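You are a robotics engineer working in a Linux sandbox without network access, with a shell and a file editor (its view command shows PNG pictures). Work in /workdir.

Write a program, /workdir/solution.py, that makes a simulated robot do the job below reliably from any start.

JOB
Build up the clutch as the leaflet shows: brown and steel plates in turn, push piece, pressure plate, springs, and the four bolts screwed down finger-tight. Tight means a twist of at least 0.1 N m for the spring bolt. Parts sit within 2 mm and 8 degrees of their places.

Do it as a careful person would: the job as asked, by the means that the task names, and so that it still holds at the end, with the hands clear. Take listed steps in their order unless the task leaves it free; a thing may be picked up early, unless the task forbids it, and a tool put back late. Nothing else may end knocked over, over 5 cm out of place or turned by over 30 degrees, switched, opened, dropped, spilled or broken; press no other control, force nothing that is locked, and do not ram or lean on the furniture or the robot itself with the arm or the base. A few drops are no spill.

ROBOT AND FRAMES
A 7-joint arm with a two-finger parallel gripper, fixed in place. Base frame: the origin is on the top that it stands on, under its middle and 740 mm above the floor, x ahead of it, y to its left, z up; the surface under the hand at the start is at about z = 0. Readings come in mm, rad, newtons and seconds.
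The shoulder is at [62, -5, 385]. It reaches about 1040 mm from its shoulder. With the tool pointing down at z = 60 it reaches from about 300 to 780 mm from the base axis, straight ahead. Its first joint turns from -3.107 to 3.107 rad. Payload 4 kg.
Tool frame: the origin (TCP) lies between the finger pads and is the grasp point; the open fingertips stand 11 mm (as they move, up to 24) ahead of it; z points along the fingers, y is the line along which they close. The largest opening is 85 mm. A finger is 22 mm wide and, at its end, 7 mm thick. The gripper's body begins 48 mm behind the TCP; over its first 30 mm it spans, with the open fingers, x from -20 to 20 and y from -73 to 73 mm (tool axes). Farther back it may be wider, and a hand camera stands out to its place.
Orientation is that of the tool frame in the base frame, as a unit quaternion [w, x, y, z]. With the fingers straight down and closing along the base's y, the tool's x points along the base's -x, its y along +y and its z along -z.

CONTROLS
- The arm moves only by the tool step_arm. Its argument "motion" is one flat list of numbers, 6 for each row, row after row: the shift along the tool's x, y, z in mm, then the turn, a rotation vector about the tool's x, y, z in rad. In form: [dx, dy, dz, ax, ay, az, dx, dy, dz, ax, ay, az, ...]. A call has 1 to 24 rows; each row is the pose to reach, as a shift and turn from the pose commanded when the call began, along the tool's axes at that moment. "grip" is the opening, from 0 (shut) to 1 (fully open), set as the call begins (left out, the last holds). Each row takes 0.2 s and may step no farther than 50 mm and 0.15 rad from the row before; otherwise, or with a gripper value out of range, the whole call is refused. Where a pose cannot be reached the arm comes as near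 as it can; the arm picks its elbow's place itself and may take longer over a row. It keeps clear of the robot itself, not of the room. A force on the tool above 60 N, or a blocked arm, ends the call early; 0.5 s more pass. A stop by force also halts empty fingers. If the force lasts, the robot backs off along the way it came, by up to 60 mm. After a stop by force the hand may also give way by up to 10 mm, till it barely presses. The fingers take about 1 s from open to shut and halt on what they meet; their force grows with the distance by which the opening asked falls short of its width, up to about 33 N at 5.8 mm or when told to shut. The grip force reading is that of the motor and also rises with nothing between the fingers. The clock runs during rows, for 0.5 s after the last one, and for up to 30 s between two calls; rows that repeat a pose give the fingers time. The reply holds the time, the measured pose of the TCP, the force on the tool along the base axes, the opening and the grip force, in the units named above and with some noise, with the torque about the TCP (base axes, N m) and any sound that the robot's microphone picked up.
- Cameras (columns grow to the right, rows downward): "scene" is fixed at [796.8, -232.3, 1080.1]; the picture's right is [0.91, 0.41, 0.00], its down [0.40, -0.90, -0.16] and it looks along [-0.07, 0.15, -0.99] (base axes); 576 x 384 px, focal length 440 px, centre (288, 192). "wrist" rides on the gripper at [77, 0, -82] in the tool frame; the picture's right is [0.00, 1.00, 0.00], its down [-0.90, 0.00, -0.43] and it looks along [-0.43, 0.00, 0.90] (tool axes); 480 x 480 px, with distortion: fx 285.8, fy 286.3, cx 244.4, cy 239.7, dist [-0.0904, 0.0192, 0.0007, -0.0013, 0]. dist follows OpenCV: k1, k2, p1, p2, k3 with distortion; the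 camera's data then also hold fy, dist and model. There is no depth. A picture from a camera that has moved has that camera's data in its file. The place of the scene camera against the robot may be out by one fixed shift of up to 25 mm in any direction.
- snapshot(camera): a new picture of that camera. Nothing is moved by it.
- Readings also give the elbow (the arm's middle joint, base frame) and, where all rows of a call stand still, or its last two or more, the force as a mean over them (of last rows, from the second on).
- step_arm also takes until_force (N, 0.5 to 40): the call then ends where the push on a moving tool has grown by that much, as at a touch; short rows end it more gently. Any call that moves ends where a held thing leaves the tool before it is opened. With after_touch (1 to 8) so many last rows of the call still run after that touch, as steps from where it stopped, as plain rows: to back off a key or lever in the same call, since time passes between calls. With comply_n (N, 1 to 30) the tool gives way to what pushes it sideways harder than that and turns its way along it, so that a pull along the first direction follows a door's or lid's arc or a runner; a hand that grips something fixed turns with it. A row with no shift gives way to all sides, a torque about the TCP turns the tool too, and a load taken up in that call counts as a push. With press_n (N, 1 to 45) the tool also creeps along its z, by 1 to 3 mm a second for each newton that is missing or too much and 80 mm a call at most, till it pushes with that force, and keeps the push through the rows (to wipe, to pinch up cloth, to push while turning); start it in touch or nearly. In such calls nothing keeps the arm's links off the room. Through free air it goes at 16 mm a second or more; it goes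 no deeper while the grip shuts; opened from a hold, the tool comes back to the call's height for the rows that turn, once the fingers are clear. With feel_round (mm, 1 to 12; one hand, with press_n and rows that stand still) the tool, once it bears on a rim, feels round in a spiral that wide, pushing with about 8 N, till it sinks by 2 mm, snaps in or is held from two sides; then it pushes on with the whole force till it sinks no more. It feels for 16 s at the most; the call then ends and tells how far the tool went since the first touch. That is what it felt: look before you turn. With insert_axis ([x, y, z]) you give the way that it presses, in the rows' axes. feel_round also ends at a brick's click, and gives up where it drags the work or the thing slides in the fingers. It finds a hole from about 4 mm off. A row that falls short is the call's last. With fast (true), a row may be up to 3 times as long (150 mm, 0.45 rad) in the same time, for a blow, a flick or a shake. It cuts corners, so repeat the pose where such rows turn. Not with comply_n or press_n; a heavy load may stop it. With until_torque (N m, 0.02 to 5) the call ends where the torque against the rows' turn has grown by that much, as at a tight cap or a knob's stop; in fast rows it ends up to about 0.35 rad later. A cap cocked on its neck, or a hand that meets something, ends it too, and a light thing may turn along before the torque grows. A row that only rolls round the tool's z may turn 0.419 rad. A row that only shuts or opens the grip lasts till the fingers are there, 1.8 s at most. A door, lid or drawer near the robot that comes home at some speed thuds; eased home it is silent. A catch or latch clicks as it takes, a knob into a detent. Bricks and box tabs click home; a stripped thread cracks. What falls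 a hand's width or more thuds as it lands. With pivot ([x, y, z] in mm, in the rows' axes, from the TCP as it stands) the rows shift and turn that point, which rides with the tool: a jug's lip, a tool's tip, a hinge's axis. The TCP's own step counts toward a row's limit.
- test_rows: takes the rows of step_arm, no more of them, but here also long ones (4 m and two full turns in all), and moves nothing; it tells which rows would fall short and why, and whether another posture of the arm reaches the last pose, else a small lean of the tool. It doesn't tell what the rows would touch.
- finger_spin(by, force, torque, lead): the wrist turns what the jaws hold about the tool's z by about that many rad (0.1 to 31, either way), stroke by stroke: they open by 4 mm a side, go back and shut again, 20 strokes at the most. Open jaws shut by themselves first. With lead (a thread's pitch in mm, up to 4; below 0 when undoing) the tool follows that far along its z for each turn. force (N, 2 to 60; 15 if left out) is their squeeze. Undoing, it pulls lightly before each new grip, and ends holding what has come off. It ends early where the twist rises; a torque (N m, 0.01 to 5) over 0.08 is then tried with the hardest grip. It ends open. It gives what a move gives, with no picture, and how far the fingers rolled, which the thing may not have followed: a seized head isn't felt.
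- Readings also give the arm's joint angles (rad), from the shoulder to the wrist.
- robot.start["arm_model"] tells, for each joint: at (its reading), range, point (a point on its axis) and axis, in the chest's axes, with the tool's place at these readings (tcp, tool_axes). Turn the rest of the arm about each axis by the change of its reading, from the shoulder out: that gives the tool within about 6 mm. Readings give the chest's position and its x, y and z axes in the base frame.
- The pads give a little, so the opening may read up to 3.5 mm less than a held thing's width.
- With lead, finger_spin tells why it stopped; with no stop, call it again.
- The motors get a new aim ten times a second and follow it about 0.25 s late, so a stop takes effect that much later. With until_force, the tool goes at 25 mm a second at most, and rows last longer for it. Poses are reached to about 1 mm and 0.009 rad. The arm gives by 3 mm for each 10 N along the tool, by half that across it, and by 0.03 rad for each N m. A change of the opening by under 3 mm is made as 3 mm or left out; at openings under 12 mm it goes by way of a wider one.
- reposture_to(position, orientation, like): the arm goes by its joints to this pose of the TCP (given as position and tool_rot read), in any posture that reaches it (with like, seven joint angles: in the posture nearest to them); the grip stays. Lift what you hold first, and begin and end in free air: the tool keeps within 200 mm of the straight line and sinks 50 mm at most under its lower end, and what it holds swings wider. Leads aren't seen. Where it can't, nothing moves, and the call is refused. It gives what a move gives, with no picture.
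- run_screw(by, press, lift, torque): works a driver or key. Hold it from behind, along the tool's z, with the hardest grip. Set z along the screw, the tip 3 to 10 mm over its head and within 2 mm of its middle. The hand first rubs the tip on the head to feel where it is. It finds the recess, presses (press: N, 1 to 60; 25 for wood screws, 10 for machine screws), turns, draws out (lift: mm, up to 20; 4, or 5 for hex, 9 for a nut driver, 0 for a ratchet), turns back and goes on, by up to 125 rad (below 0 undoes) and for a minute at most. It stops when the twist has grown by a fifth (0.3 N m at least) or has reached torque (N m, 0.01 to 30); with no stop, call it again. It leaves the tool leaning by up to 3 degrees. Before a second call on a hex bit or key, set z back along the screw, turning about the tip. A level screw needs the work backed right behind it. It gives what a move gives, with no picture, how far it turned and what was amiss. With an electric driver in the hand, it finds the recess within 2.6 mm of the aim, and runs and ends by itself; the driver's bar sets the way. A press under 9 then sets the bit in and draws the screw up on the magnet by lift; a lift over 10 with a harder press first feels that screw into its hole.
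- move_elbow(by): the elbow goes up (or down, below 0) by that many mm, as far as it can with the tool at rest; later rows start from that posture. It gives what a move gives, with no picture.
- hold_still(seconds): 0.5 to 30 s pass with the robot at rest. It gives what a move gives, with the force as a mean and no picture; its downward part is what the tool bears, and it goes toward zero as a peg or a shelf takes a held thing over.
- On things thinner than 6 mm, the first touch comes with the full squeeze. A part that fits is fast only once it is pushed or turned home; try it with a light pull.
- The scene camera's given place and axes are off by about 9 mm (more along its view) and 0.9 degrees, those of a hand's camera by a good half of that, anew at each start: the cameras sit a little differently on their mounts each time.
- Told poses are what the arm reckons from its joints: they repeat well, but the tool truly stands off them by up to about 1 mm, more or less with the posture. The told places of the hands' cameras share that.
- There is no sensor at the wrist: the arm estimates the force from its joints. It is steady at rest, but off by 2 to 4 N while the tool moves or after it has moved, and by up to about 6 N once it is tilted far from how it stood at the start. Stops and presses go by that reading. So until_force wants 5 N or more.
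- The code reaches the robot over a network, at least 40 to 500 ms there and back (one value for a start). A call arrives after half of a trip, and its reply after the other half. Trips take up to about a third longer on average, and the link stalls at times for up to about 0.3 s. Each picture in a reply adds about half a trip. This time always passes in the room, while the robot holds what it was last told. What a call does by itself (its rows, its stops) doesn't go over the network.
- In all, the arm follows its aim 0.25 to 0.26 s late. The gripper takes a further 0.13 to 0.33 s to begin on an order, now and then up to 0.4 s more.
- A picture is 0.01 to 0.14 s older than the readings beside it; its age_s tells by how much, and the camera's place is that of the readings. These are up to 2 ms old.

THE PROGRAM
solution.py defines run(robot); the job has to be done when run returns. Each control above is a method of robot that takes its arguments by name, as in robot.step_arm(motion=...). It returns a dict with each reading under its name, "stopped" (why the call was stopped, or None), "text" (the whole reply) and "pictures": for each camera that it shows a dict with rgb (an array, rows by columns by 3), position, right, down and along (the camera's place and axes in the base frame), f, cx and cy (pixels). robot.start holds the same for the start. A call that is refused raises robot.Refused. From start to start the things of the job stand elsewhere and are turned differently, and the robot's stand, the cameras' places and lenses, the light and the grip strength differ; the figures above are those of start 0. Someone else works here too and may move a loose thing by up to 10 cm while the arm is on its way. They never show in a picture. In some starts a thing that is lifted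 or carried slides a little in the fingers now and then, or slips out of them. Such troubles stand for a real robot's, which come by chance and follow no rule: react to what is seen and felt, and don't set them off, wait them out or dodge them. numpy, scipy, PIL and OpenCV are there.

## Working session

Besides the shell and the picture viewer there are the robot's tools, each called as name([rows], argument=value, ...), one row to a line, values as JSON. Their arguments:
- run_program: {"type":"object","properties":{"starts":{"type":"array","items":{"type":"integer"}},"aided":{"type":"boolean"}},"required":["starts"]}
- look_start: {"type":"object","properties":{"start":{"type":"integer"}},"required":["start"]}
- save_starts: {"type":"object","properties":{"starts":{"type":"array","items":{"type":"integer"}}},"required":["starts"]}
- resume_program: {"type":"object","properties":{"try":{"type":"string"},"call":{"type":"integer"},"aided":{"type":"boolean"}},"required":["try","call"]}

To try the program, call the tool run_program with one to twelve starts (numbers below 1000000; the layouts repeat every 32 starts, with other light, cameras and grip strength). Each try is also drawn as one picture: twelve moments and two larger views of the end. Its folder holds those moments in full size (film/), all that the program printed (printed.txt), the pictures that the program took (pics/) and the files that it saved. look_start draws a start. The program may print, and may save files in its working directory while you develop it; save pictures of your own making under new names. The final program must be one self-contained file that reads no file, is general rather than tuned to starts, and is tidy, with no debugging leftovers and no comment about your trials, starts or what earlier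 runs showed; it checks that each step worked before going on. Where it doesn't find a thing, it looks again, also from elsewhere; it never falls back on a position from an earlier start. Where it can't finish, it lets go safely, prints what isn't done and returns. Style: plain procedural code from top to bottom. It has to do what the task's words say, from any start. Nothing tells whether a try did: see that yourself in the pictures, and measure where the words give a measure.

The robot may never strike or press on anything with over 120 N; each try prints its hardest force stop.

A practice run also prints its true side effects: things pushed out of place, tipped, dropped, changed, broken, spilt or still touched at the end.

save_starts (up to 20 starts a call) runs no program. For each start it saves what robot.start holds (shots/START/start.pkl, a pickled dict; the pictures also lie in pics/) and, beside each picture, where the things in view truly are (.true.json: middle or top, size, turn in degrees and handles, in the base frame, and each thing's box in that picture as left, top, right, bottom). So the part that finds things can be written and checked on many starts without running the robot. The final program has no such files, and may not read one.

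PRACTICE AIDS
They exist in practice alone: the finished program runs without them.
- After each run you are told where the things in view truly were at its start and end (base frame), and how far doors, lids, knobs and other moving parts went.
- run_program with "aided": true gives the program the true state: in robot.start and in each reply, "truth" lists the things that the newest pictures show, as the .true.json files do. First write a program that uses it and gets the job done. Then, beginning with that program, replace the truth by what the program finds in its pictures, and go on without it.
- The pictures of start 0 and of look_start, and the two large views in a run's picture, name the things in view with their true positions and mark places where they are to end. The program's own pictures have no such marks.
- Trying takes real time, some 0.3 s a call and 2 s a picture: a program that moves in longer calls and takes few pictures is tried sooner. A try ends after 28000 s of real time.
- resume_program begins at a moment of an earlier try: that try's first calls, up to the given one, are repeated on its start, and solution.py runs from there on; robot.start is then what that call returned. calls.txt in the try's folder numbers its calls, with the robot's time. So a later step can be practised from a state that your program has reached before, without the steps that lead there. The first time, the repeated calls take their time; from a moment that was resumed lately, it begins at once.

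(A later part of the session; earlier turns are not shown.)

```bash
cd /workdir; cat src/4_look.py src/5_plan.py; cat dev/rec.py dev/build.sh dev/off.py dev/ed.py dev/t_plan.py
```

```text
# ---------------------------------------------------------------- looking

def bearing_of(point):
    """The direction from the shoulder to a point, seen from above."""
    return float(np.arctan2(point[1] - S.shoulder[1], point[0] - S.shoulder[0]))


def eye_on(target, tool, away, back, aside=0.0):
    """The tool shifted so that its camera sees the target at this distance and these angles."""
    sight = np.array([-np.tan(back), np.tan(aside), 1.0])
    return moved_to(tool, target - tool[:3, :3] @ (EYE + away * sight / np.linalg.norm(sight)))


def look_at(target, away, angles=((10, 0),), turn=0.0):
    """Pictures of a place, one for each pair of viewing angles; turn asks for another side."""
    relief, hand = widened(relief_without(), 6), hand_points(85)
    walls, options = widened(S.bare, 12), []
    for heading, tilt in product(np.arange(-120, 121, 30) * DEG, np.array([-30, -15, 0, 12, 24, 36, 48]) * DEG):
        tools = [eye_on(target, hand_down(bearing_of(target) + heading, tilt), away, back * DEG, aside * DEG)
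                 for back, aside in angles]
        joints = [joints_for(tool) for tool in tools]
        if any(j is None for j in joints) or min(arm_clearance(j, hand, relief) for j in joints) < 15:
            continue
        sights = np.array([np.linspace(target, placed(tool, EYE), 30)[4:] for tool in tools])
        hidden = (sights[..., 2] < walls[cells_of(sights)]).any(1).sum()
        cost = max(map(awkwardness, joints)) + 2 * abs(tilt - 6 * DEG) + abs(heading - turn) * (2 if turn else 0.2)
        options.append((cost + 2 * hidden, tools))
    if not options:
        return []
    tools = min(options, key=lambda option: option[0])[1]
    if distance(tools[-1], S.tool) < distance(tools[0], S.tool):
        tools.reverse()
    if not travel(tools[0], 85):
        return []
    return [take_picture() for tool in tools if tool is tools[0] or not move(tool)]


def set_board(posts):
    S.board = raised(posts, -POST_TOP)
    S.bare = bare_relief()


def posts_pose():
    return raised(S.board, POST_TOP)


def locate_basket():
    """Finds the basket with the scene camera and then its posts with the wrist camera."""
    for swing in (0.0, 0.5, -0.5, 0.0):
        if swing:
            goal = moved_to(hand_down(swing), S.shoulder + 450 * outward(swing) + 50 * UP)
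            move(moved_to(S.aim, (*S.aim[:2, 3], goal[2, 3])))
            reposture(goal, joints_for(goal))
        S.board = find_board(take_picture("scene"))
        if S.board is None:
            continue
        S.bare = widened(bare_relief(), 50)
        for picture in look_at(posts_pose()[:3, 3], 205, turn=swing):
            posts = find_posts(picture, posts_pose(), 70)
            if posts is not None:
                set_board(posts)
                return
    raise RuntimeError("the basket was not found")


def calibrate():
    """Views the posts with the hand turned all round, and feels their height with a fingertip."""
    middle, views = posts_pose()[:3, 3], []
    for heading, height, aside in ((0, 170, 0), (-130, 170, 0), (-130, 65, 0), (-45, 65, 0), (45, 65, 0),
                                   (130, 65, 0), (130, 170, 0), (0, 100, 75), (0, 100, -75)):
        tool = hand_down(bearing_of(middle) + heading * DEG)
        tool = moved_to(tool, middle + height * UP) @ pose_of((-abs(aside), aside, 0))
        if joints_for(tool) is not None and travel(tool):
            picture = take_picture()
            seen = find_posts(picture, posts_pose(), 16)
            if seen is not None:
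                views.append((picture, seen))
    if len(views) < 5:
        raise RuntimeError("the posts were not seen well enough to calibrate the camera")
    posts = adjust_mount(views, moved_to(posts_pose(), (*middle[:2], POST_TOP)), 3.0)
    set_board(posts)
    set_grip(0)
    touch = moved_to(hand_down(bearing_of(middle)), placed(posts, POSTS[0]) + tip_reach(0) * UP)
    travel(raised(touch, 30))
    move(raised(touch, 10))
    if not feel_to(raised(touch, -10), 1.5):
        raise RuntimeError("the posts are not where they were seen")
    posts[2, 3] = S.tool[2, 3] - tip_reach(0)
    move(raised(touch, 40))
    for picture, seen in views:
        remount(picture)
        seen[:] = fit([picture], post_outline, posts, (2, 2, 2, 0, 0, 0.03), (3, 1.5, 1.5))[0]
    set_board(adjust_mount(views, posts, 0.05))


def survey(turn=0.0):
    """Looks over the whole board from high up and lists the loose parts anew."""
    pictures = []
    for x, y in product((0, -165, -330, 165, 330), (-190, -20)):
        patch = placed(S.board, level_grid((x, y, 20), 85, 17).reshape(-1, 3))
        covered = np.zeros(len(patch), bool)
        for picture in pictures:
            sight = picture.pose[:3, 3] - patch
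            covered |= in_view(picture, project(picture, patch)) & (np.hypot(*sight[:, :2].T) < 0.8 * sight[:, 2])
        if covered.mean() < 0.95:
            pictures += look_at(placed(S.board, (x, y, 20)), 310, turn=turn)
    if S.wood is None:
        measure_wood(pictures)
        measure_table(pictures)
    parts_in(pictures)


def examine(part, seat, within=9.0, turn=0.0):
    """Measures a part from close by. Tells whether it is about where it was thought to be."""
    place, relief = part.pose[:3, 3], relief_without(part)
    if part.kind in PLATES:
        pictures = look_at(place, 215, ((10, -13), (10, 13)), turn)
    else:
        pictures = look_at(place, 165, ((0, -22), (30, 0), (0, 22)), turn)
    if not pictures:
        return False
    floors = floors_near(part.kind, place, relief)
    if np.linalg.norm((place - seat[:3, 3])[:2]) < 15:
        floors.append(seat[2, 3] - resting(part.kind, 0, 0)[2, 3])
    pose, part.quality = pose_in(pictures, part.kind, place, within, floors)
    part.measured = part.quality > 0.45
    if part.measured:
        part.pose = pose
    return part.measured


def begin(robot):
    S.robot, S.aim, S.mount, S.leaflet_foot = robot, None, np.eye(4), 95.0
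    S.parts, S.spares, S.fitted, S.table_edge, S.wood = [], {}, [], WORK_AREA[2], None
    measure_arm(robot.start)
    note(robot.start)


# ---------------------------------------------------------------- choosing how to take and put a part

def pad_on(point, heading, tilt, across, depth, width):
    """The tool with this point between its pads, so far off their middle and so far from their tips."""
    return moved_to(hand_down(heading, tilt), point) @ pose_of((-across, 0, depth - tip_reach(width)))


def ring_grips(kind):
    """Pinches across a ring's band, with the line that the pads touch centred on a tab or a gap.

    Yields a cost, the tool's poses in the part's frame, the width, and whether the grip can fit the part.
    """
    radius, width = RING_HOLDS[kind]
    for tilt, below, side in product(np.array([0.01, 10, 20, 30, 42, 50]) * DEG, (9, 6.5, 4, 2, 0.5), (1, -1)):
        across = min(0, below / (2 * np.sin(tilt)) - 11)
        depth = (below - (across + 11) * np.sin(tilt)) / np.cos(tilt)
        grip = pad_on((radius, 0, 0), side * np.pi / 2, tilt, across, depth, width)
        cost = 1.5 * tilt + 0.15 * abs(below - 6.5 - 7 * tilt) + 2 / below
        yield cost, [turn @ grip for turn in turns_of(kind, grip)], width, True


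def solid_grips(part):
    """Grips across a part's axis: on its top end, or else on its rim to turn it over."""
    down = -part.pose[2, :3]
    turns = [spin(np.arctan2(down[1], down[0]) + angle * DEG) for angle in range(0, 360, 15 if abs(down[2]) > 0.9 else 180)]
    level, width, wanted, lowest = HOLDS[part.kind]
    for across, depth in product((-7, -3.5, 0, 3.5), (2.5, 4.2, 6.5)):
        for tilt in np.array([0.01, 10, 20, 30, 40, 50, 62]) * DEG:
            contact = min(depth / np.cos(tilt), (11 + across) / np.sin(tilt))
            if level - depth * np.cos(tilt) - (11 + across) * np.sin(tilt) > lowest - 0.3:
                grip = pad_on(level * UP, 0, tilt, across, depth, width)
                cost = 2.5 * tilt + 0.4 * abs(wanted - contact) + 0.06 * abs(across + 11 * np.sin(tilt))
                yield cost, [turn @ grip for turn in turns], width, True
        if part.kind in RIM_HOLDS and lean_of(part.pose) > 45 * DEG:
            rim_level, rim_width = RIM_HOLDS[part.kind]
            for slant in np.arange(0, 60, 12) * DEG:
                grip = pad_on(rim_level * UP, 0, lean_of(part.pose) - slant, across, depth, rim_width)
                yield 1.5 * slant + 0.08 * abs(across) + 3 / depth, [turn @ grip for turn in turns], rim_width, False


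def way_out(tool):
    """The direction along the pads that is nearest to straight up."""
    way = UP - tool[2, 1] * tool[:3, 1]
    return way / np.linalg.norm(way)


def backed_off(tool, by):
    return moved_to(tool, tool[:3, 3] + by * way_out(tool))


def viewpoint(tool):
    """Where the hand waits before a grip, with the part in sight of its camera."""
    return backed_off(tool @ pose_of((0, 0, -32)), 14)


def crowding(tool, width, reliefs):
    """Grows as the hand comes nearer to things beside it; endless if it would touch them."""
    for cost, relief in zip((np.inf, 1.2, 0.4), reliefs):
        if clearance(tool, hand_points(width), relief) < 0.7:
            return cost
    return 0.0


def picks_of(part, reliefs, final_only):
    """Ways to grip a part where it lies, the plainest grips first."""
    grips = ring_grips(part.kind) if part.kind in RINGS else solid_grips(part)
    for plainness, poses, width, final in sorted(grips, key=lambda grip: grip[0]):
        for flip in (0, np.pi) if final or not final_only else ():
            options = []
            for grip in poses @ spin(flip):
                tool = part.pose @ grip
                joints = joints_for(tool) if abs(tool[2, 1]) < 0.8 else None
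                if joints is not None:
                    options.append((awkwardness(joints) + 2 * abs(tool[2, 1]), grip, tool))
            best = (np.inf, None)
            for cost, grip, tool in sorted(options, key=lambda option: option[0]):
                if cost < best[0] and clearance(tool, hand_points(width), reliefs[0]) > 0.7:
                    cost += crowding(tool, width + SLACK, reliefs)
                    waiting = viewpoint(tool)
                    if cost < best[0] and joints_for(waiting) is not None and crowding(waiting, width + SLACK, reliefs) == 0:
                        best = (cost, grip)
            if best[1] is not None:
                yield SimpleNamespace(plainness=plainness, cost=plainness + best[0], grip=best[1], width=width)


def with_part(kind, grip, width):
    """Points of the hand and of the part in it, in the tool frame, and the room that they need."""
    points, room = hand_points(width)
    held = local(grip, surface_points(kind)[::5])
    return np.vstack([points, held]), np.r_[room, np.zeros(len(held))]


def turns_of(kind, grip):
    """The turns of a held part about its axis that leave it looking the same, squared to the hand."""
    if kind in PLATES:
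        return [spin(angle) for angle in np.arange(0, 6.2, PERIODS[kind])]
    return [spin(angle + np.arctan2(grip[0, 1], grip[1, 1])) for angle in np.arange(0, 6.2, 15 * DEG)]


def followable(poses):
    """Whether the arm can pass through these poses without a leap of its joints."""
    joints = [joints_for(pose) for pose in poses]
    return all(j is not None for j in joints) and abs(np.diff(joints, axis=0)).max() < 0.5


def best_put(kind, grip, width, start, goals, reliefs):
    """The best way to bring a held part to one of these goals (pose, cost, free fall), or None."""
    puts, turns = [], turns_of(kind, grip)
    for goal, cost, fall in goals:
        for turn in turns if lean_of(goal) < 0.01 else turns[::12]:
            tool = goal @ turn @ grip
            joints = joints_for(tool)
            rise = np.inf if joints is None else max(0, 0.8 - clearance(tool, hand_points(width + 4), reliefs[0]))
            if rise <= fall:
                swing = np.linalg.norm(turn_of(start.T @ tool))
                effort = awkwardness(joints) + 0.08 * rise + 0.25 * swing + 0.5 * crowding(raised(tool, rise), width + 4, reliefs)
                puts.append(SimpleNamespace(cost=cost + effort, pose=raised(goal @ turn, rise)))
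    body = with_part(kind, grip, width)
    for put in sorted(puts, key=lambda put: put.cost)[:6]:
        put.route = route(start, put.pose @ grip, body, reliefs[3], 12)
        if followable([start, *put.route, put.pose @ grip]):
            return put
    return None


def free_spots(relief):
    """A few places on the board with room all round, within easy reach."""
    x, y = work_grid()
    grid = placed(S.board, np.dstack([x, y, 0 * x + BOARD_TOP]))
    room = CELL * cv2.distanceTransform((abs(relief[cells_of(grid)] - grid[..., 2]) < 1).astype(np.uint8), cv2.DIST_L2, 5)
    reach = np.linalg.norm((grid - S.shoulder)[..., :2], axis=2)
    return [grid[cell] for cell in peaks((np.minimum(room, 45) - abs(reach - 500) / 25) * (room > 25), 5, 45)[:4]]


def rests_for(part, reliefs):
    """Goals on the board from which a part is easier to fit than from where it lies."""
    if part.kind in PLATES:
        spots = [placed(S.board, (x, y, RAIL_TOP)) for x in (-330, -180, 180, 330) for y in (-148, 8)]
        poses = [S.board @ moved_to(np.eye(4), local(S.board, spot) - SHAPES[part.kind][0][1] * UP) for spot in spots
                 if reliefs[0][cells_of(level_grid(spot, 64, 2))].max() < spot[2] + 1]
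    else:
        leans = [lean * DEG for lean in RESTING_LEANS[part.kind] if lean * DEG < lean_of(part.pose) + 0.2]
        poses = [pose_of(spot) @ resting(part.kind, lean, heading) @ spin(-30 * DEG)
                 for spot in free_spots(reliefs[0]) for lean in leans
                 for heading in np.arange(0, 360, 30 if lean else 360) * DEG]
    goals = []
    for pose in poses:
        rested = SimpleNamespace(kind=part.kind, pose=pose)
        for final in (True, False)[int(lean_of(pose) > 105 * DEG):]:
            pick = next(picks_of(rested, reliefs, final), None)
            if pick is not None:
                goals.append((pose, 0.5 * pick.cost + 1.2 * lean_of(pose) ** 2 + 3 * (not final), 0.0))
                break
    return sorted(goals, key=lambda goal: goal[1])


def reliefs_without(part):
    """The relief with growing margins; the widest is to carry things by."""
    relief = relief_without(part)
    return [widened(relief, margin) for margin in (1, 3, 5, 14)]


def plan_for(part, seat):
    """How to grip a part so as to bring it to its seat, or else to a better rest. None if it can't be."""
    reliefs = reliefs_without(part)
    for direct in (True, False):
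        goals = [(seat, 0.0, FREE_FALL[part.kind])] if direct else rests_for(part, reliefs)
        best, tried = None, 0
        for pick in picks_of(part, reliefs, direct) if goals else ():
            tried += best is not None
            if best is not None and (tried > 40 or pick.plainness + goals[0][1] > best.total):
                break
            put = best_put(part.kind, pick.grip, pick.width, backed_off(part.pose @ pick.grip, 20), goals, reliefs)
            if put is not None and (best is None or pick.cost + put.cost < best.total):
                best = SimpleNamespace(**vars(pick), total=pick.cost + put.cost, goals=goals, direct=direct, put=put)
        if best is not None:
            return best
    return None




# ======================= dev recorder
import pickle as _pk, time as _time, os as _os, builtins as _bi, traceback as _tb, sys as _sys
np.set_printoptions(precision=2,suppress=True,linewidth=200)
_LOG=open('log.txt','a'); _CALLS=open('rec.txt','a'); _N=[0,0,0.0]
START=int(_os.getcwd().split('start')[-1]) if 'start' in _os.getcwd() else -1
def log(*a): _bi.print(f'[{_N[0]} {_N[2]:.0f}s p{_N[1]}]',*a,file=_LOG,flush=True)
_SKIP=('time_s','position','tool_rot','force','ft_torque','width','finger_force','joint angles','elbow','chest position','chest axes',"joints allow a turn about the tool's z of",'mean force')
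class _Rec:
    def __init__(s,r):
        s.r=r; s.Refused=r.Refused; s.start=dict(r.start)
        if 'arm_model' not in s.start: s.start['arm_model']=_pk.load(open('/workdir/shots/0/start.pkl','rb'))['arm_model']
    def __getattr__(s,name):
        def call(**k):
            fs=[]; f=_sys._getframe(1)
            while f and f.f_code.co_name!='run': fs.append(f.f_code.co_name); f=f.f_back
            who='<'.join(fs[:4])
            try: r=getattr(s.r,name)(**k)
            except s.Refused as e: log('REFUSED',name,who,str(e)[:200]); raise
            _N[0]+=1
            if name=='snapshot':
                p=dict(r['pictures'][k['camera']]); p['png']=cv2.imencode('.png',p.pop('rgb'))[1]
                _pk.dump(dict(shot=p,tool=S.tool,width=S.width if k['camera']=='wrist' else None,mount=S.mount,board=getattr(S,'board',None),wood=getattr(S,'wood',None),truth=r.get('truth'),who=who,call=_N[0]),open(f'p{_N[1]:03d}.pkl','wb'))
                S.truth=r.get('truth'); _bi.print(_N[0],'pic',_N[1],who,file=_CALLS,flush=True); _N[1]+=1
            elif 'position' in r:
                _N[2]=r['time_s']; ex=[l[:110] for l in r['text'].split('\n') if l.split(':')[0] not in _SKIP]
                o={a:b for a,b in k.items() if a not in('motion','position','orientation','like')}
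                _bi.print(_N[0],r['time_s'],name,who,o,np.array(r['position']),'w',r['width'],'F',r['force'],'q',np.array(r['joint angles']),ex,file=_CALLS,flush=True)
                if r['stopped'] and 'until_force' not in k and name!='finger_spin': log('STOP',name,who,r['stopped'][:90],np.array(r['position']))
            return r
        return call
_run=run
def run(robot):
    t=_time.process_time()
    try: _run(_Rec(robot))
    except Exception: log(_tb.format_exc())
    log('cpu',round(_time.process_time()-t))
#!/bin/bash
# usage: build.sh [extra.py]   (dev build with the recorder)
cd /workdir; cat src/[0-9]_*.py $1 dev/rec.py > solution.py; python3 -m py_compile solution.py
import sys,time,pickle,glob,os; sys.path.insert(0,'/workdir/dev')
from tru import *
from mont import mont
for _f in sorted(glob.glob('/workdir/src/[0-9]_*.py')): exec(compile(open(_f).read(),_f,'exec'))
np.set_printoptions(precision=2,suppress=True,linewidth=200)
_st=pickle.load(open('/workdir/shots/0/start.pkl','rb')); S.aim=None; S.table_edge=-290; S.fitted=[]; S.spares={}; S.leaflet_foot=95.; S.parts=[]; S.mount=np.eye(4); measure_arm(_st); note(_st)
def raw(run,n): return pickle.load(open(f'/workdir/runs/{run}/p{n:03d}.pkl','rb'))
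def load(run,n,mount=None):
    d=raw(run,n); sh=d['shot']; sh['rgb']=cv2.imdecode(sh['png'],1); S.tool=d['tool']; S.mount=d['mount'] if mount is None else mount
    if d['board'] is not None: S.board=d['board']
    if d.get('wood') is not None: S.wood=d['wood']
    p=prepared(sh,d['width']); p.rgb=sh['rgb']; p.truth=d['truth']; p.who=d['who']; return p
def count(run): return len(glob.glob(f'/workdir/runs/{run}/p[0-9]*.pkl'))
def drawn(p,items=(),scale=2,around=None,half=60,gamma=1,mask=False):
    im=(255*(p.rgb/255.)**gamma).astype(np.uint8)
    if mask: im[...,2]=np.where(p.free,im[...,2],160)
    im=cv2.resize(im,None,fx=scale,fy=scale,interpolation=cv2.INTER_CUBIC)
    for pts,col in items:
        for u in project(p,pts).reshape(-1,2): cv2.circle(im,tuple(int(round(((x+.5)*scale-.5)*16)) for x in u),14,col,-1,cv2.LINE_AA,4)
    if around is not None:
        u=(project(p,np.array(around,float))*scale).astype(int); h=int(half*scale); im=np.pad(im,((h,h),(h,h),(0,0)))
        u=u.clip(0,im.shape[0]-2*h); im=im[u[1]:u[1]+2*h,u[0]:u[0]+2*h]
    return im
def out(ims,cols): mont(ims,'/workdir/v/a.png',cols,1)
import re
def closeups(run,name):
    o=[]
    for l in open(f'/workdir/runs/{run}/log.txt'):
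        m=re.match(r'\[\d+ \d+s p(\d+)\] seen (\d) (.*) \[(.*)\] (\S+) (\S+)',l)
        if m and name in m[3] and m[2]=='2': o.append(((int(m[1])-2,int(m[1])-1),np.array(eval(m[4])),float(m[5]),float(m[6])))
    return o
RUNS=sorted(r for r in os.listdir('/workdir/runs') if r[:3] in('014','015') and r!='014_start5')
def truth_of(run):
    T={}
    for n in range(count(run)):
        for t in raw(run,n)['truth'] or []: T[tuple(t['centre'])]=t
    return list(T.values())
def overview_of(run): return [load(run,n) for n in range(count(run)) if 'overview' in raw(run,n)['who']]
N={'friction plate':'friction plate','steel clutch plate':'steel plate','pressure plate':'pressure plate','brass push piece':'push piece','clutch spring':'spring','spring bolt':'bolt'}
def edit(f,*pairs):
    f='/workdir/'+f; s=open(f).read()
    for a,b in pairs:
        assert a in s,(f,a); s=s.replace(a,b)
    open(f,'w').write(s)
def swap(f,start,end,new):
    f='/workdir/'+f; s=open(f).read(); i=s.index(start); j=s.index(end,i+1) if end else len(s)
    open(f,'w').write(s[:i]+new+s[j:])
exec(open('/workdir/dev/off.py').read())
print(S.limits.T)
def seats():
    z=STACK_FOOT; o=[]
    for k in range(7):
        kind=RINGS[k%2]; h=SHAPES[kind][0][2]; o.append((kind,(0,0,z+h))); z+=2*h
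    o+=[('push piece',(0,0,HUB_FLOOR)),('pressure plate',(0,0,HUB_FLOOR))]+[('spring',p+85.5*UP) for p in POSTS]+[('bolt',p+106*UP) for p in POSTS]
    return o
for run in sys.argv[1:]:
    P=[load(run,n) for n in range(count(run)) if 'overview' in raw(run,n)['who']]; S.fitted=[]; measure_wood(P); measure_table(P); parts_in(P); print(run)
    for kind,pos in seats():
        seat=S.board@pose_of(pos); part=[p for p in S.parts if p.kind==kind][0]
        for it in range(4):
            t0=time.time(); pl=plan_for(part,seat)
            s=f' {kind[:6]} {local(S.board,part.pose[:3,3]).round().astype(int)} L{lean_of(part.pose)/DEG:.0f} {time.time()-t0:.1f}s'
            if pl is None: print(s,'NONE'); break
            a=part.pose@pl.grip; b=pl.put.pose@pl.grip
            print(s,f'cost {pl.cost:.1f}+{pl.put.cost:.1f} w{pl.width} tilt {180-lean_of(a)/DEG:.0f}->{180-lean_of(b)/DEG:.0f} q',joints_for(a)[4:].round(1),joints_for(b)[4:].round(1),'z',pl.put.pose[2,3].round(1))
            if pl.direct: break
            part.pose=pl.put.pose
        S.parts=[p for p in S.parts if p is not part]; part.pose=seat; part.measured=True; S.fitted.append(part)
```

View /workdir/start0/pics/000_scene.png

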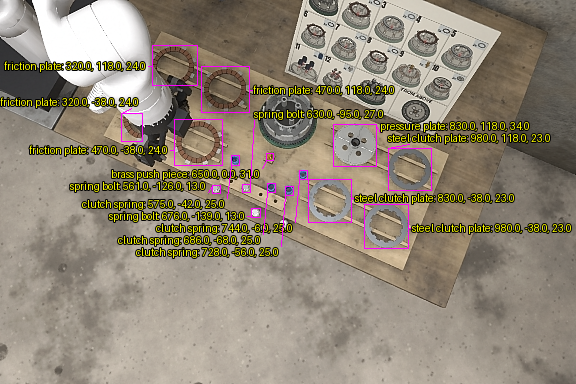

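```bash
cd /workdir; cat dev/exp_rings.py dev/exp_bolts.py; cat dev/x_collect.py; ls runs | tail -30; ls runs/015_start5 | head -50; cat shots/0/pics/000_scene.true.json 2>/dev/null | head -c 2500; ls shots/0 shots/0/*
```

```text
exec(open('/workdir/dev/base2.py').read())
B=np.array([650,110,0.]); D=np.radians
def overview():
    p,R=camto(B+[0,0,60],170,np.pi,-0.2); move(S['cp']+[0,0,50]); go(p+[0,0,30],R); snap(tag='top')
def inb():
    r=snap('wrist'); print(N[0]-1,[(t['name'][:2],[int(x) for x in t['centre']],int(t['yaw']),t['tilt']) for t in r['truth'] if abs(t['centre'][0]-650)<30 and abs(t['centre'][1]-110)<30])
def ring(C,ang,kind,w,rm,flip,tilt,tgt,depth):
    C=np.array(C,float); ang=D(ang); tgt=D(tgt); top=25 if kind=='friction' else 24
    R=down(ang+flip*np.pi/2,-D(tilt))
    low=tip(w)*np.cos(D(tilt))+11*np.sin(D(tilt))
    t=D(max(tilt,.01)); d=depth+1; mid=.5*(-d*np.tan(t)+min(d/np.tan(t),22/np.cos(t)-d*np.tan(t)))
    corner=R@[-11,0,tip(w)]+mid*down(ang+flip*np.pi/2)[:,0]
    g=C+rm*U(ang)-corner*[1,1,0]+[0,0,22-depth+low]
    print('== ring',C,kind,'tilt',tilt,'depth',depth,'R z',R[:,2])
    go(g+[0,0,110],R); move(g+[0,0,14],R,grip=(w+7)/85); downto(g[2],9,4)
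    show('grip',grip(0,2)); move(g+[0,0,125],step=25)
    Q=Rz(tgt-ang); g2=B+Q@(g-C); g2[2]=72.7+low
    move(g2+[0,0,45],Q@R,step=30)
    move(g2+[0,0,8],Q@R,step=15); downto(g2[2],6,2); tr(B+[0,0,80],kind)
    grip(w+5,3); move(S['cp']+[0,0,50],step=20); inb()
def run(robot):
    setup(robot); note(robot.start)
    go([560,0,250],down(np.pi))
    ring([470,-38,0],90,'friction',21,51,1,0,90,5)
    ring([830,-38,0],97,'steel',17,45,1,20,90,8)
    ring([470,118,0],73,'friction',21,51,1,0,90,5)
    ring([980,-38,0],81,'steel',17,45,1,42,90,8)
    ring([320,-38,0],104,'friction',21,51,1,0,90,5)
    ring([980,118,0],-85,'steel',17,45,-1,42,-90,8)
    ring([320,118,0],87,'friction',21,51,1,0,90,5)
    overview()
    print('== push')
    R=down(np.pi); g=np.array([650,0,40+24.4])
    go(g+[0,0,60],R); move(g+[0,0,12],grip=20/85); snap(tag='hover'); downto(g[2],9,4); show('grip',grip(0,2))
    move(g+[0,0,110],step=25); tr(g,'push'); g2=B+[0,0,g[2]+51]
    move(g2+[0,0,50]); tr(g2,'push'); move(g2+[0,0,20]); tr(g2,'push'); show('down',downto(g2[2]-3,6,2)); tr(g2,'push')
    grip(16,3); move(S['cp']+[0,0,50],step=20); inb()
    overview()
    print('== pressure')
    R=down(np.pi,-D(18)); g=np.array([830,118,40.])-R@[0,0,20]; G=g-[830,118,0]
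    go(g+[0,0,60],R); move(g+[0,0,14],grip=34/85); snap(tag='hover'); downto(g[2],9,4); show('grip',grip(0,2))
    move(g+[0,0,110],step=25); tr(g,'pressure'); g2=B+G+[0,0,62]
    move(g2+[0,0,40]); tr(g2,'pressure'); move(g2+[0,0,18]); tr(g2,'pressure'); show('down',downto(g2[2],6,2)); tr(g2,'pressure')
    grip(30,3); move(S['cp']+[0,0,50],step=20); inb()
    overview()
exec(open('/workdir/dev/base2.py').read())
B=np.array([650,110,0.]); D=np.radians
def overview():
    p,R=camto(B+[0,0,60],170,np.pi,-0.2); move(S['cp']+[0,0,50]); go(p+[0,0,30],R); snap(tag='top')
def inb(name):
    r=snap('wrist'); print(N[0]-1,[(t['name'][:8],t['centre'],int(t['yaw']),t['tilt']) for t in r['truth'] if abs(t['centre'][0]-650)<40 and abs(t['centre'][1]-110)<40 and name in t['name']])
def spring(C,a,yaw):
    print('== spring',C); C=np.array(C,float)
    R=down(np.pi); g=C+[0,0,37-10+24]
    go(g+[0,0,90],R); move(g+[0,0,16],grip=30/85); downto(g[2],9,4); show('grip',grip(0,2))
    move(g+[0,0,120],step=25); R=down(D(yaw)); g2=B+25.46*U(D(a))+[0,0,g[2]-12+72]
    move(g2+[0,0,36],R); tr(g2,'clutch spring'); show('down',downto(g2[2]-6,6,2)); tr(g2,'clutch spring')
    grip(25,3); move(S['cp']+[0,0,50],step=20); inb('clutch spring')
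def bolt(C,a,yaw):
    print('== bolt',C); C=np.array(C,float)
    R=down(D(yaw)); g=C+[0,0,-7.5+24.4]
    go(g+[0,0,90],R); move(g+[0,0,16],grip=22/85); snap(tag='hover'); downto(g[2],9,4); show('grip',grip(0,2))
    move(g+[0,0,130],step=25); R=down(np.pi); g2=B+25.46*U(D(a))+[0,0,97+25-7.5+24.4]
    move(g2+[0,0,10],R); tr(g2,'bolt'); show('down',downto(g2[2]-20,6,1.5)); tr(g2,'bolt')
    for i in range(3):
        r=S['robot'].finger_spin(by=25,force=20,torque=.12,lead=1.0); note(r); print(r['text'].split('\n')[0][:400]); show('spin',r); tr(g2,'bolt')
        if r['stopped']: break
    move(S['cp']+[0,0,50],step=20); inb('bolt')
def run(robot):
    setup(robot); note(robot.start if 'position' in robot.start else robot.hold_still(seconds=.5))
    spring([575,-42,0],45,225)
    spring([625,-42,0],135,135)
    spring([675,-42,0],225,225)
    spring([725,-42,0],315,135)
    overview()
    bolt([670,-95,39],45,180)
    bolt([696,-138,25],135,181)
    overview()
def run(robot):
    begin(robot); locate_basket(); log('basket',S.board[:3,3],heading_of(S.board)/DEG)
    calibrate(); log('cal',S.board[:3,3],heading_of(S.board)/DEG,'mount',S.mount[:3,3],turn_of(S.mount)*1000,len(S.views))
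    log('resid',np.array([seen[:3,3]-posts_pose()[:3,3] for p,seen in S.views]).ravel())
    things={}
    real=take_picture
    def grab(c='wrist'):
        p=real(c)
        for t in S.truth: things[tuple(t['centre'])]=t
        return p
    globals()['take_picture']=grab
    log('overview',len(overview()))
    for x in (-150,0,130): look_at(placed(S.board,(x,-240,10)),230)
    todo=list(things.values()); pick=lambda n,k:[t for t in todo if n in t['name']][k]
    for t in pick('bolt',slice(9))+pick('push',slice(1))+pick('clutch spring',slice(0,4,3))+pick('pressure',slice(1))+pick('steel',slice(0,3,2))+pick('friction',slice(0,4,3)):
        big='plate' in t['name']; a=(15 if big else 22)*DEG
        n=len(look_at(np.array(t['centre']),215 if big else 165,(-a,a)))
        log('seen',n,t['name'],t['centre'],t['yaw'],t['tilt'])
005_start0
006_start0
007_start0
007_start3
007_start4
007_start6
008_start0
008_start10
008_start13
008_start14
008_start6
008_start7
009_start3
010_start3
011_start3
012_start3
013_start3
014_start16
014_start2
014_start5
015_start15
015_start22
015_start25
015_start27
015_start28
015_start30
015_start5
015_start7
015_start8
015_start9
calls.txt
film
film.png
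log.txt
p000.pkl
p001.pkl
p002.pkl
p003.pkl
p004.pkl
p005.pkl
p006.pkl
p007.pkl
p008.pkl
p009.pkl
p010.pkl
p011.pkl
p012.pkl
p013.pkl
p014.pkl
p015.pkl
p016.pkl
p017.pkl
p018.pkl
p019.pkl
p020.pkl
p021.pkl
p022.pkl
p023.pkl
p024.pkl
p025.pkl
p026.pkl
p027.pkl
p028.pkl
p029.pkl
p030.pkl
p031.pkl
p032.pkl
p033.pkl
p034.pkl
p035.pkl
p036.pkl
p037.pkl
p038.pkl
p039.pkl
p040.pkl
p041.pkl
p042.pkl
p043.pkl
p044.pkl
pics
{"time_s": 0.0, "things": [{"name": "friction plate", "centre": [470.0, -38.0, 24.0], "size": [123.0, 123.0, 3.0], "yaw": 0.0, "tilt": 0, "foot_top_z": [22.0, 25.0], "box": [174, 119, 222, 165]}, {"name": "steel clutch plate", "centre": [830.0, -38.0, 23.0], "size": [107.0, 107.0, 2.0], "yaw": 7.0, "tilt": 0, "foot_top_z": [22.0, 24.0], "box": [308, 179, 351, 222]}, {"name": "friction plate", "centre": [320.0, -38.0, 24.0], "size": [123.0, 123.0, 3.0], "yaw": 14.0, "tilt": 0, "foot_top_z": [22.0, 25.0], "box": [121, 113, 142, 141]}, {"name": "steel clutch plate", "centre": [980.0, -38.0, 23.0], "size": [107.0, 107.0, 2.0], "yaw": 21.0, "tilt": 0, "foot_top_z": [22.0, 24.0], "box": [364, 204, 408, 248]}, {"name": "friction plate", "centre": [470.0, 118.0, 24.0], "size": [123.0, 123.0, 3.0], "yaw": 28.0, "tilt": 0, "foot_top_z": [22.0, 25.0], "box": [201, 66, 249, 112]}, {"name": "steel clutch plate", "centre": [980.0, 118.0, 23.0], "size": [107.0, 107.0, 2.0], "yaw": 35.0, "tilt": 0, "foot_top_z": [22.0, 24.0], "box": [388, 148, 431, 190]}, {"name": "friction plate", "centre": [320.0, 118.0, 24.0], "size": [123.0, 123.0, 3.0], "yaw": 42.0, "tilt": 0, "foot_top_z": [22.0, 25.0], "box": [152, 45, 197, 85]}, {"name": "brass push piece", "centre": [650.0, 0.0, 31.0], "size": [18.0, 18.0, 35.0], "yaw": 0.0, "tilt": 0, "foot_top_z": [13.0, 48.0], "box": [266, 153, 273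, 160]}, {"name": "pressure plate", "centre": [830.0, 118.0, 34.0], "size": [108.0, 108.0, 24.0], "yaw": 0.0, "tilt": 0, "foot_top_z": [22.0, 46.0], "box": [333, 124, 376, 166]}, {"name": "clutch spring", "centre": [575.0, -42.0, 25.0], "size": [20.0, 20.0, 25.0], "yaw": 0.0, "tilt": 0, "foot_top_z": [12.0, 37.0], "box": [231, 155, 239, 165]}, {"name": "clutch spring", "centre": [744.0, -6.0, 25.0], "size": [20.0, 20.0, 25.0], "yaw": 93.0, "tilt": 0, "foot_top_z": [12.0, 37.0], "box": [299, 170, 307, 179]}, {"name": "clutch spring", "centre": [686.0, -68.0, 25.0], "size": [20.0, 20.0, 25.0], "yaw": 44.0, "tilt": 0, "foot_top_z": [12.0, 37.0], "box": [267, 183, 275, 192]}, {"name": "clutch spring", "centre": [728.0, -56.0, 25.0], "size": [20.0, 20.0, 25.0], "yaw": 164.0, "tilt": 0, "foot_top_z": [12.0, 37.0], "box": [285, 186, 293, 195]}, {"name": "spring bolt", "centre": [676.0, -139.0, 13.0], "size": [21.0, 21.0, 25.0], "yaw": -80.0, "tilt": 0, "foot_top_z": [0.0, 25.0], "box": [251, 208, 260, 217]}, {"name": "spring bolt", "centre": [630.0, -95.0, 27.0], "size": [21.0, 21.0, 25.0], "yaw": 0.0, "tilshots/0/start.pkl

shots/0:
pics
start.pkl

shots/0/pics:
000_scene.json
000_scene.png
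000_scene.true.json
000_wrist.json
000_wrist.png
000_wrist.true.json
```

```bash
cd /workdir; ls runs/009_start3 runs/010_start3 runs/011_start3 runs/012_start3 runs/013_start3 | head -150; cat runs/013_start3/printed.txt | head -80; cat dev/mont.py dev/tru.py
```

```text
runs/009_start3:
calls.txt
film
film.png
log.txt
pics
printed.txt
snap000hover.pkl
snap001.pkl
snap002.pkl
snap003.pkl
snap004.pkl
snap005top.pkl
snap006hover.pkl
snap007.pkl
snap008.pkl
snap009.pkl
snap010.pkl
snap011top.pkl
snap012hover.pkl
snap013.pkl
snap014.pkl
snap015.pkl
snap016.pkl
snap017top.pkl
snap018hover.pkl
snap019.pkl
snap020.pkl
snap021.pkl
snap022.pkl
snap023top.pkl
snap024hover.pkl
snap025.pkl
snap026.pkl
snap027.pkl
snap028.pkl
snap029top.pkl
snap030hover.pkl
snap031.pkl
snap032.pkl
snap033.pkl
snap034.pkl
snap035top.pkl
snap036hover.pkl
snap037.pkl
snap038.pkl
snap039.pkl
snap040.pkl
snap041top.pkl
solution.py

runs/010_start3:
calls.txt
film
film.png
log.txt
pics
printed.txt
snap000.pkl
snap001.pkl
snap002.pkl
snap003.pkl
snap004.pkl
snap005.pkl
snap006.pkl
snap007.pkl
snap008.pkl
snap009.pkl
snap010.pkl
snap011.pkl
snap012.pkl
snap013.pkl
snap014top.pkl
snap015hover.pkl
snap016.pkl
snap017.pkl
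snap018.pkl
snap019.pkl
snap020.pkl
snap021top.pkl
snap022hover.pkl
snap023.pkl
snap024.pkl
snap025.pkl
snap026.pkl
snap027.pkl
snap028top.pkl
solution.py

runs/011_start3:
calls.txt
film
film.png
log.txt
pics
printed.txt
snap000.pkl
snap001.pkl
snap002.pkl
snap003.pkl
snap004.pkl
snap005.pkl
snap006.pkl
snap007.pkl
snap008.pkl
snap009.pkl
snap010.pkl
snap011.pkl
snap012.pkl
snap013.pkl
snap014top.pkl
snap015hover.pkl
snap016.pkl
snap017.pkl
snap018.pkl
snap019.pkl
snap020.pkl
snap021top.pkl
snap022hover.pkl
snap023.pkl
snap024.pkl
snap025.pkl
snap026.pkl
snap027.pkl
snap028top.pkl
solution.py

runs/012_start3:
calls.txt
film
film.png
log.txt
pics
printed.txt
snap000.pkl
snap001.pkl
snap002.pkl
snap003.pkl
snap004.pkl
snap005.pkl
snap006.pkl
snap007.pkl
snap008.pkl
snap009.pkl
snap010.pkl
snap011.pkl
snap012top.pkl
snap013hover.pkl
snap014.pkl
snap015.pkl
import sys
from PIL import Image
def mont(files,out,cols=2,scale=1.8,crop=None):
    ims=[Image.open(f).convert('RGB') if isinstance(f,str) else Image.fromarray(f) for f in files]
    if crop: ims=[i.crop(crop) for i in ims]
    ims=[i.resize((int(i.width*scale),int(i.height*scale)),Image.BICUBIC) for i in ims]
    w=max(i.width for i in ims);h=max(i.height for i in ims)
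    W=Image.new('RGB',(w*cols,h*((len(ims)+cols-1)//cols)))
    for k,i in enumerate(ims): W.paste(i,((k%cols)*w,(k//cols)*h))
    W.save(out)
if __name__=='__main__':
    mont(sys.argv[4:],sys.argv[1],int(sys.argv[2]),float(sys.argv[3]))
import json,numpy as np
def frame(s):
    s%=32
    return ((453,-112.6),135) if s==5 else ((523,-42.6),135) if s in (1,8,11,12,16,21,23,28,31) else ((650,160),0) if s==24 else ((650,110),0)
def things(s):
    o=[];seen=set()
    for c in ('scene','wrist'):
        d=json.load(open(f'/workdir/shots/{s%32}/pics/000_{c}.true.json')); d=d['things'] if 'things' in d else list(d.values())[0]
        for t in d:
            if tuple(t['centre']) not in seen: seen.add(tuple(t['centre'])); o.append(t)
    return o
```

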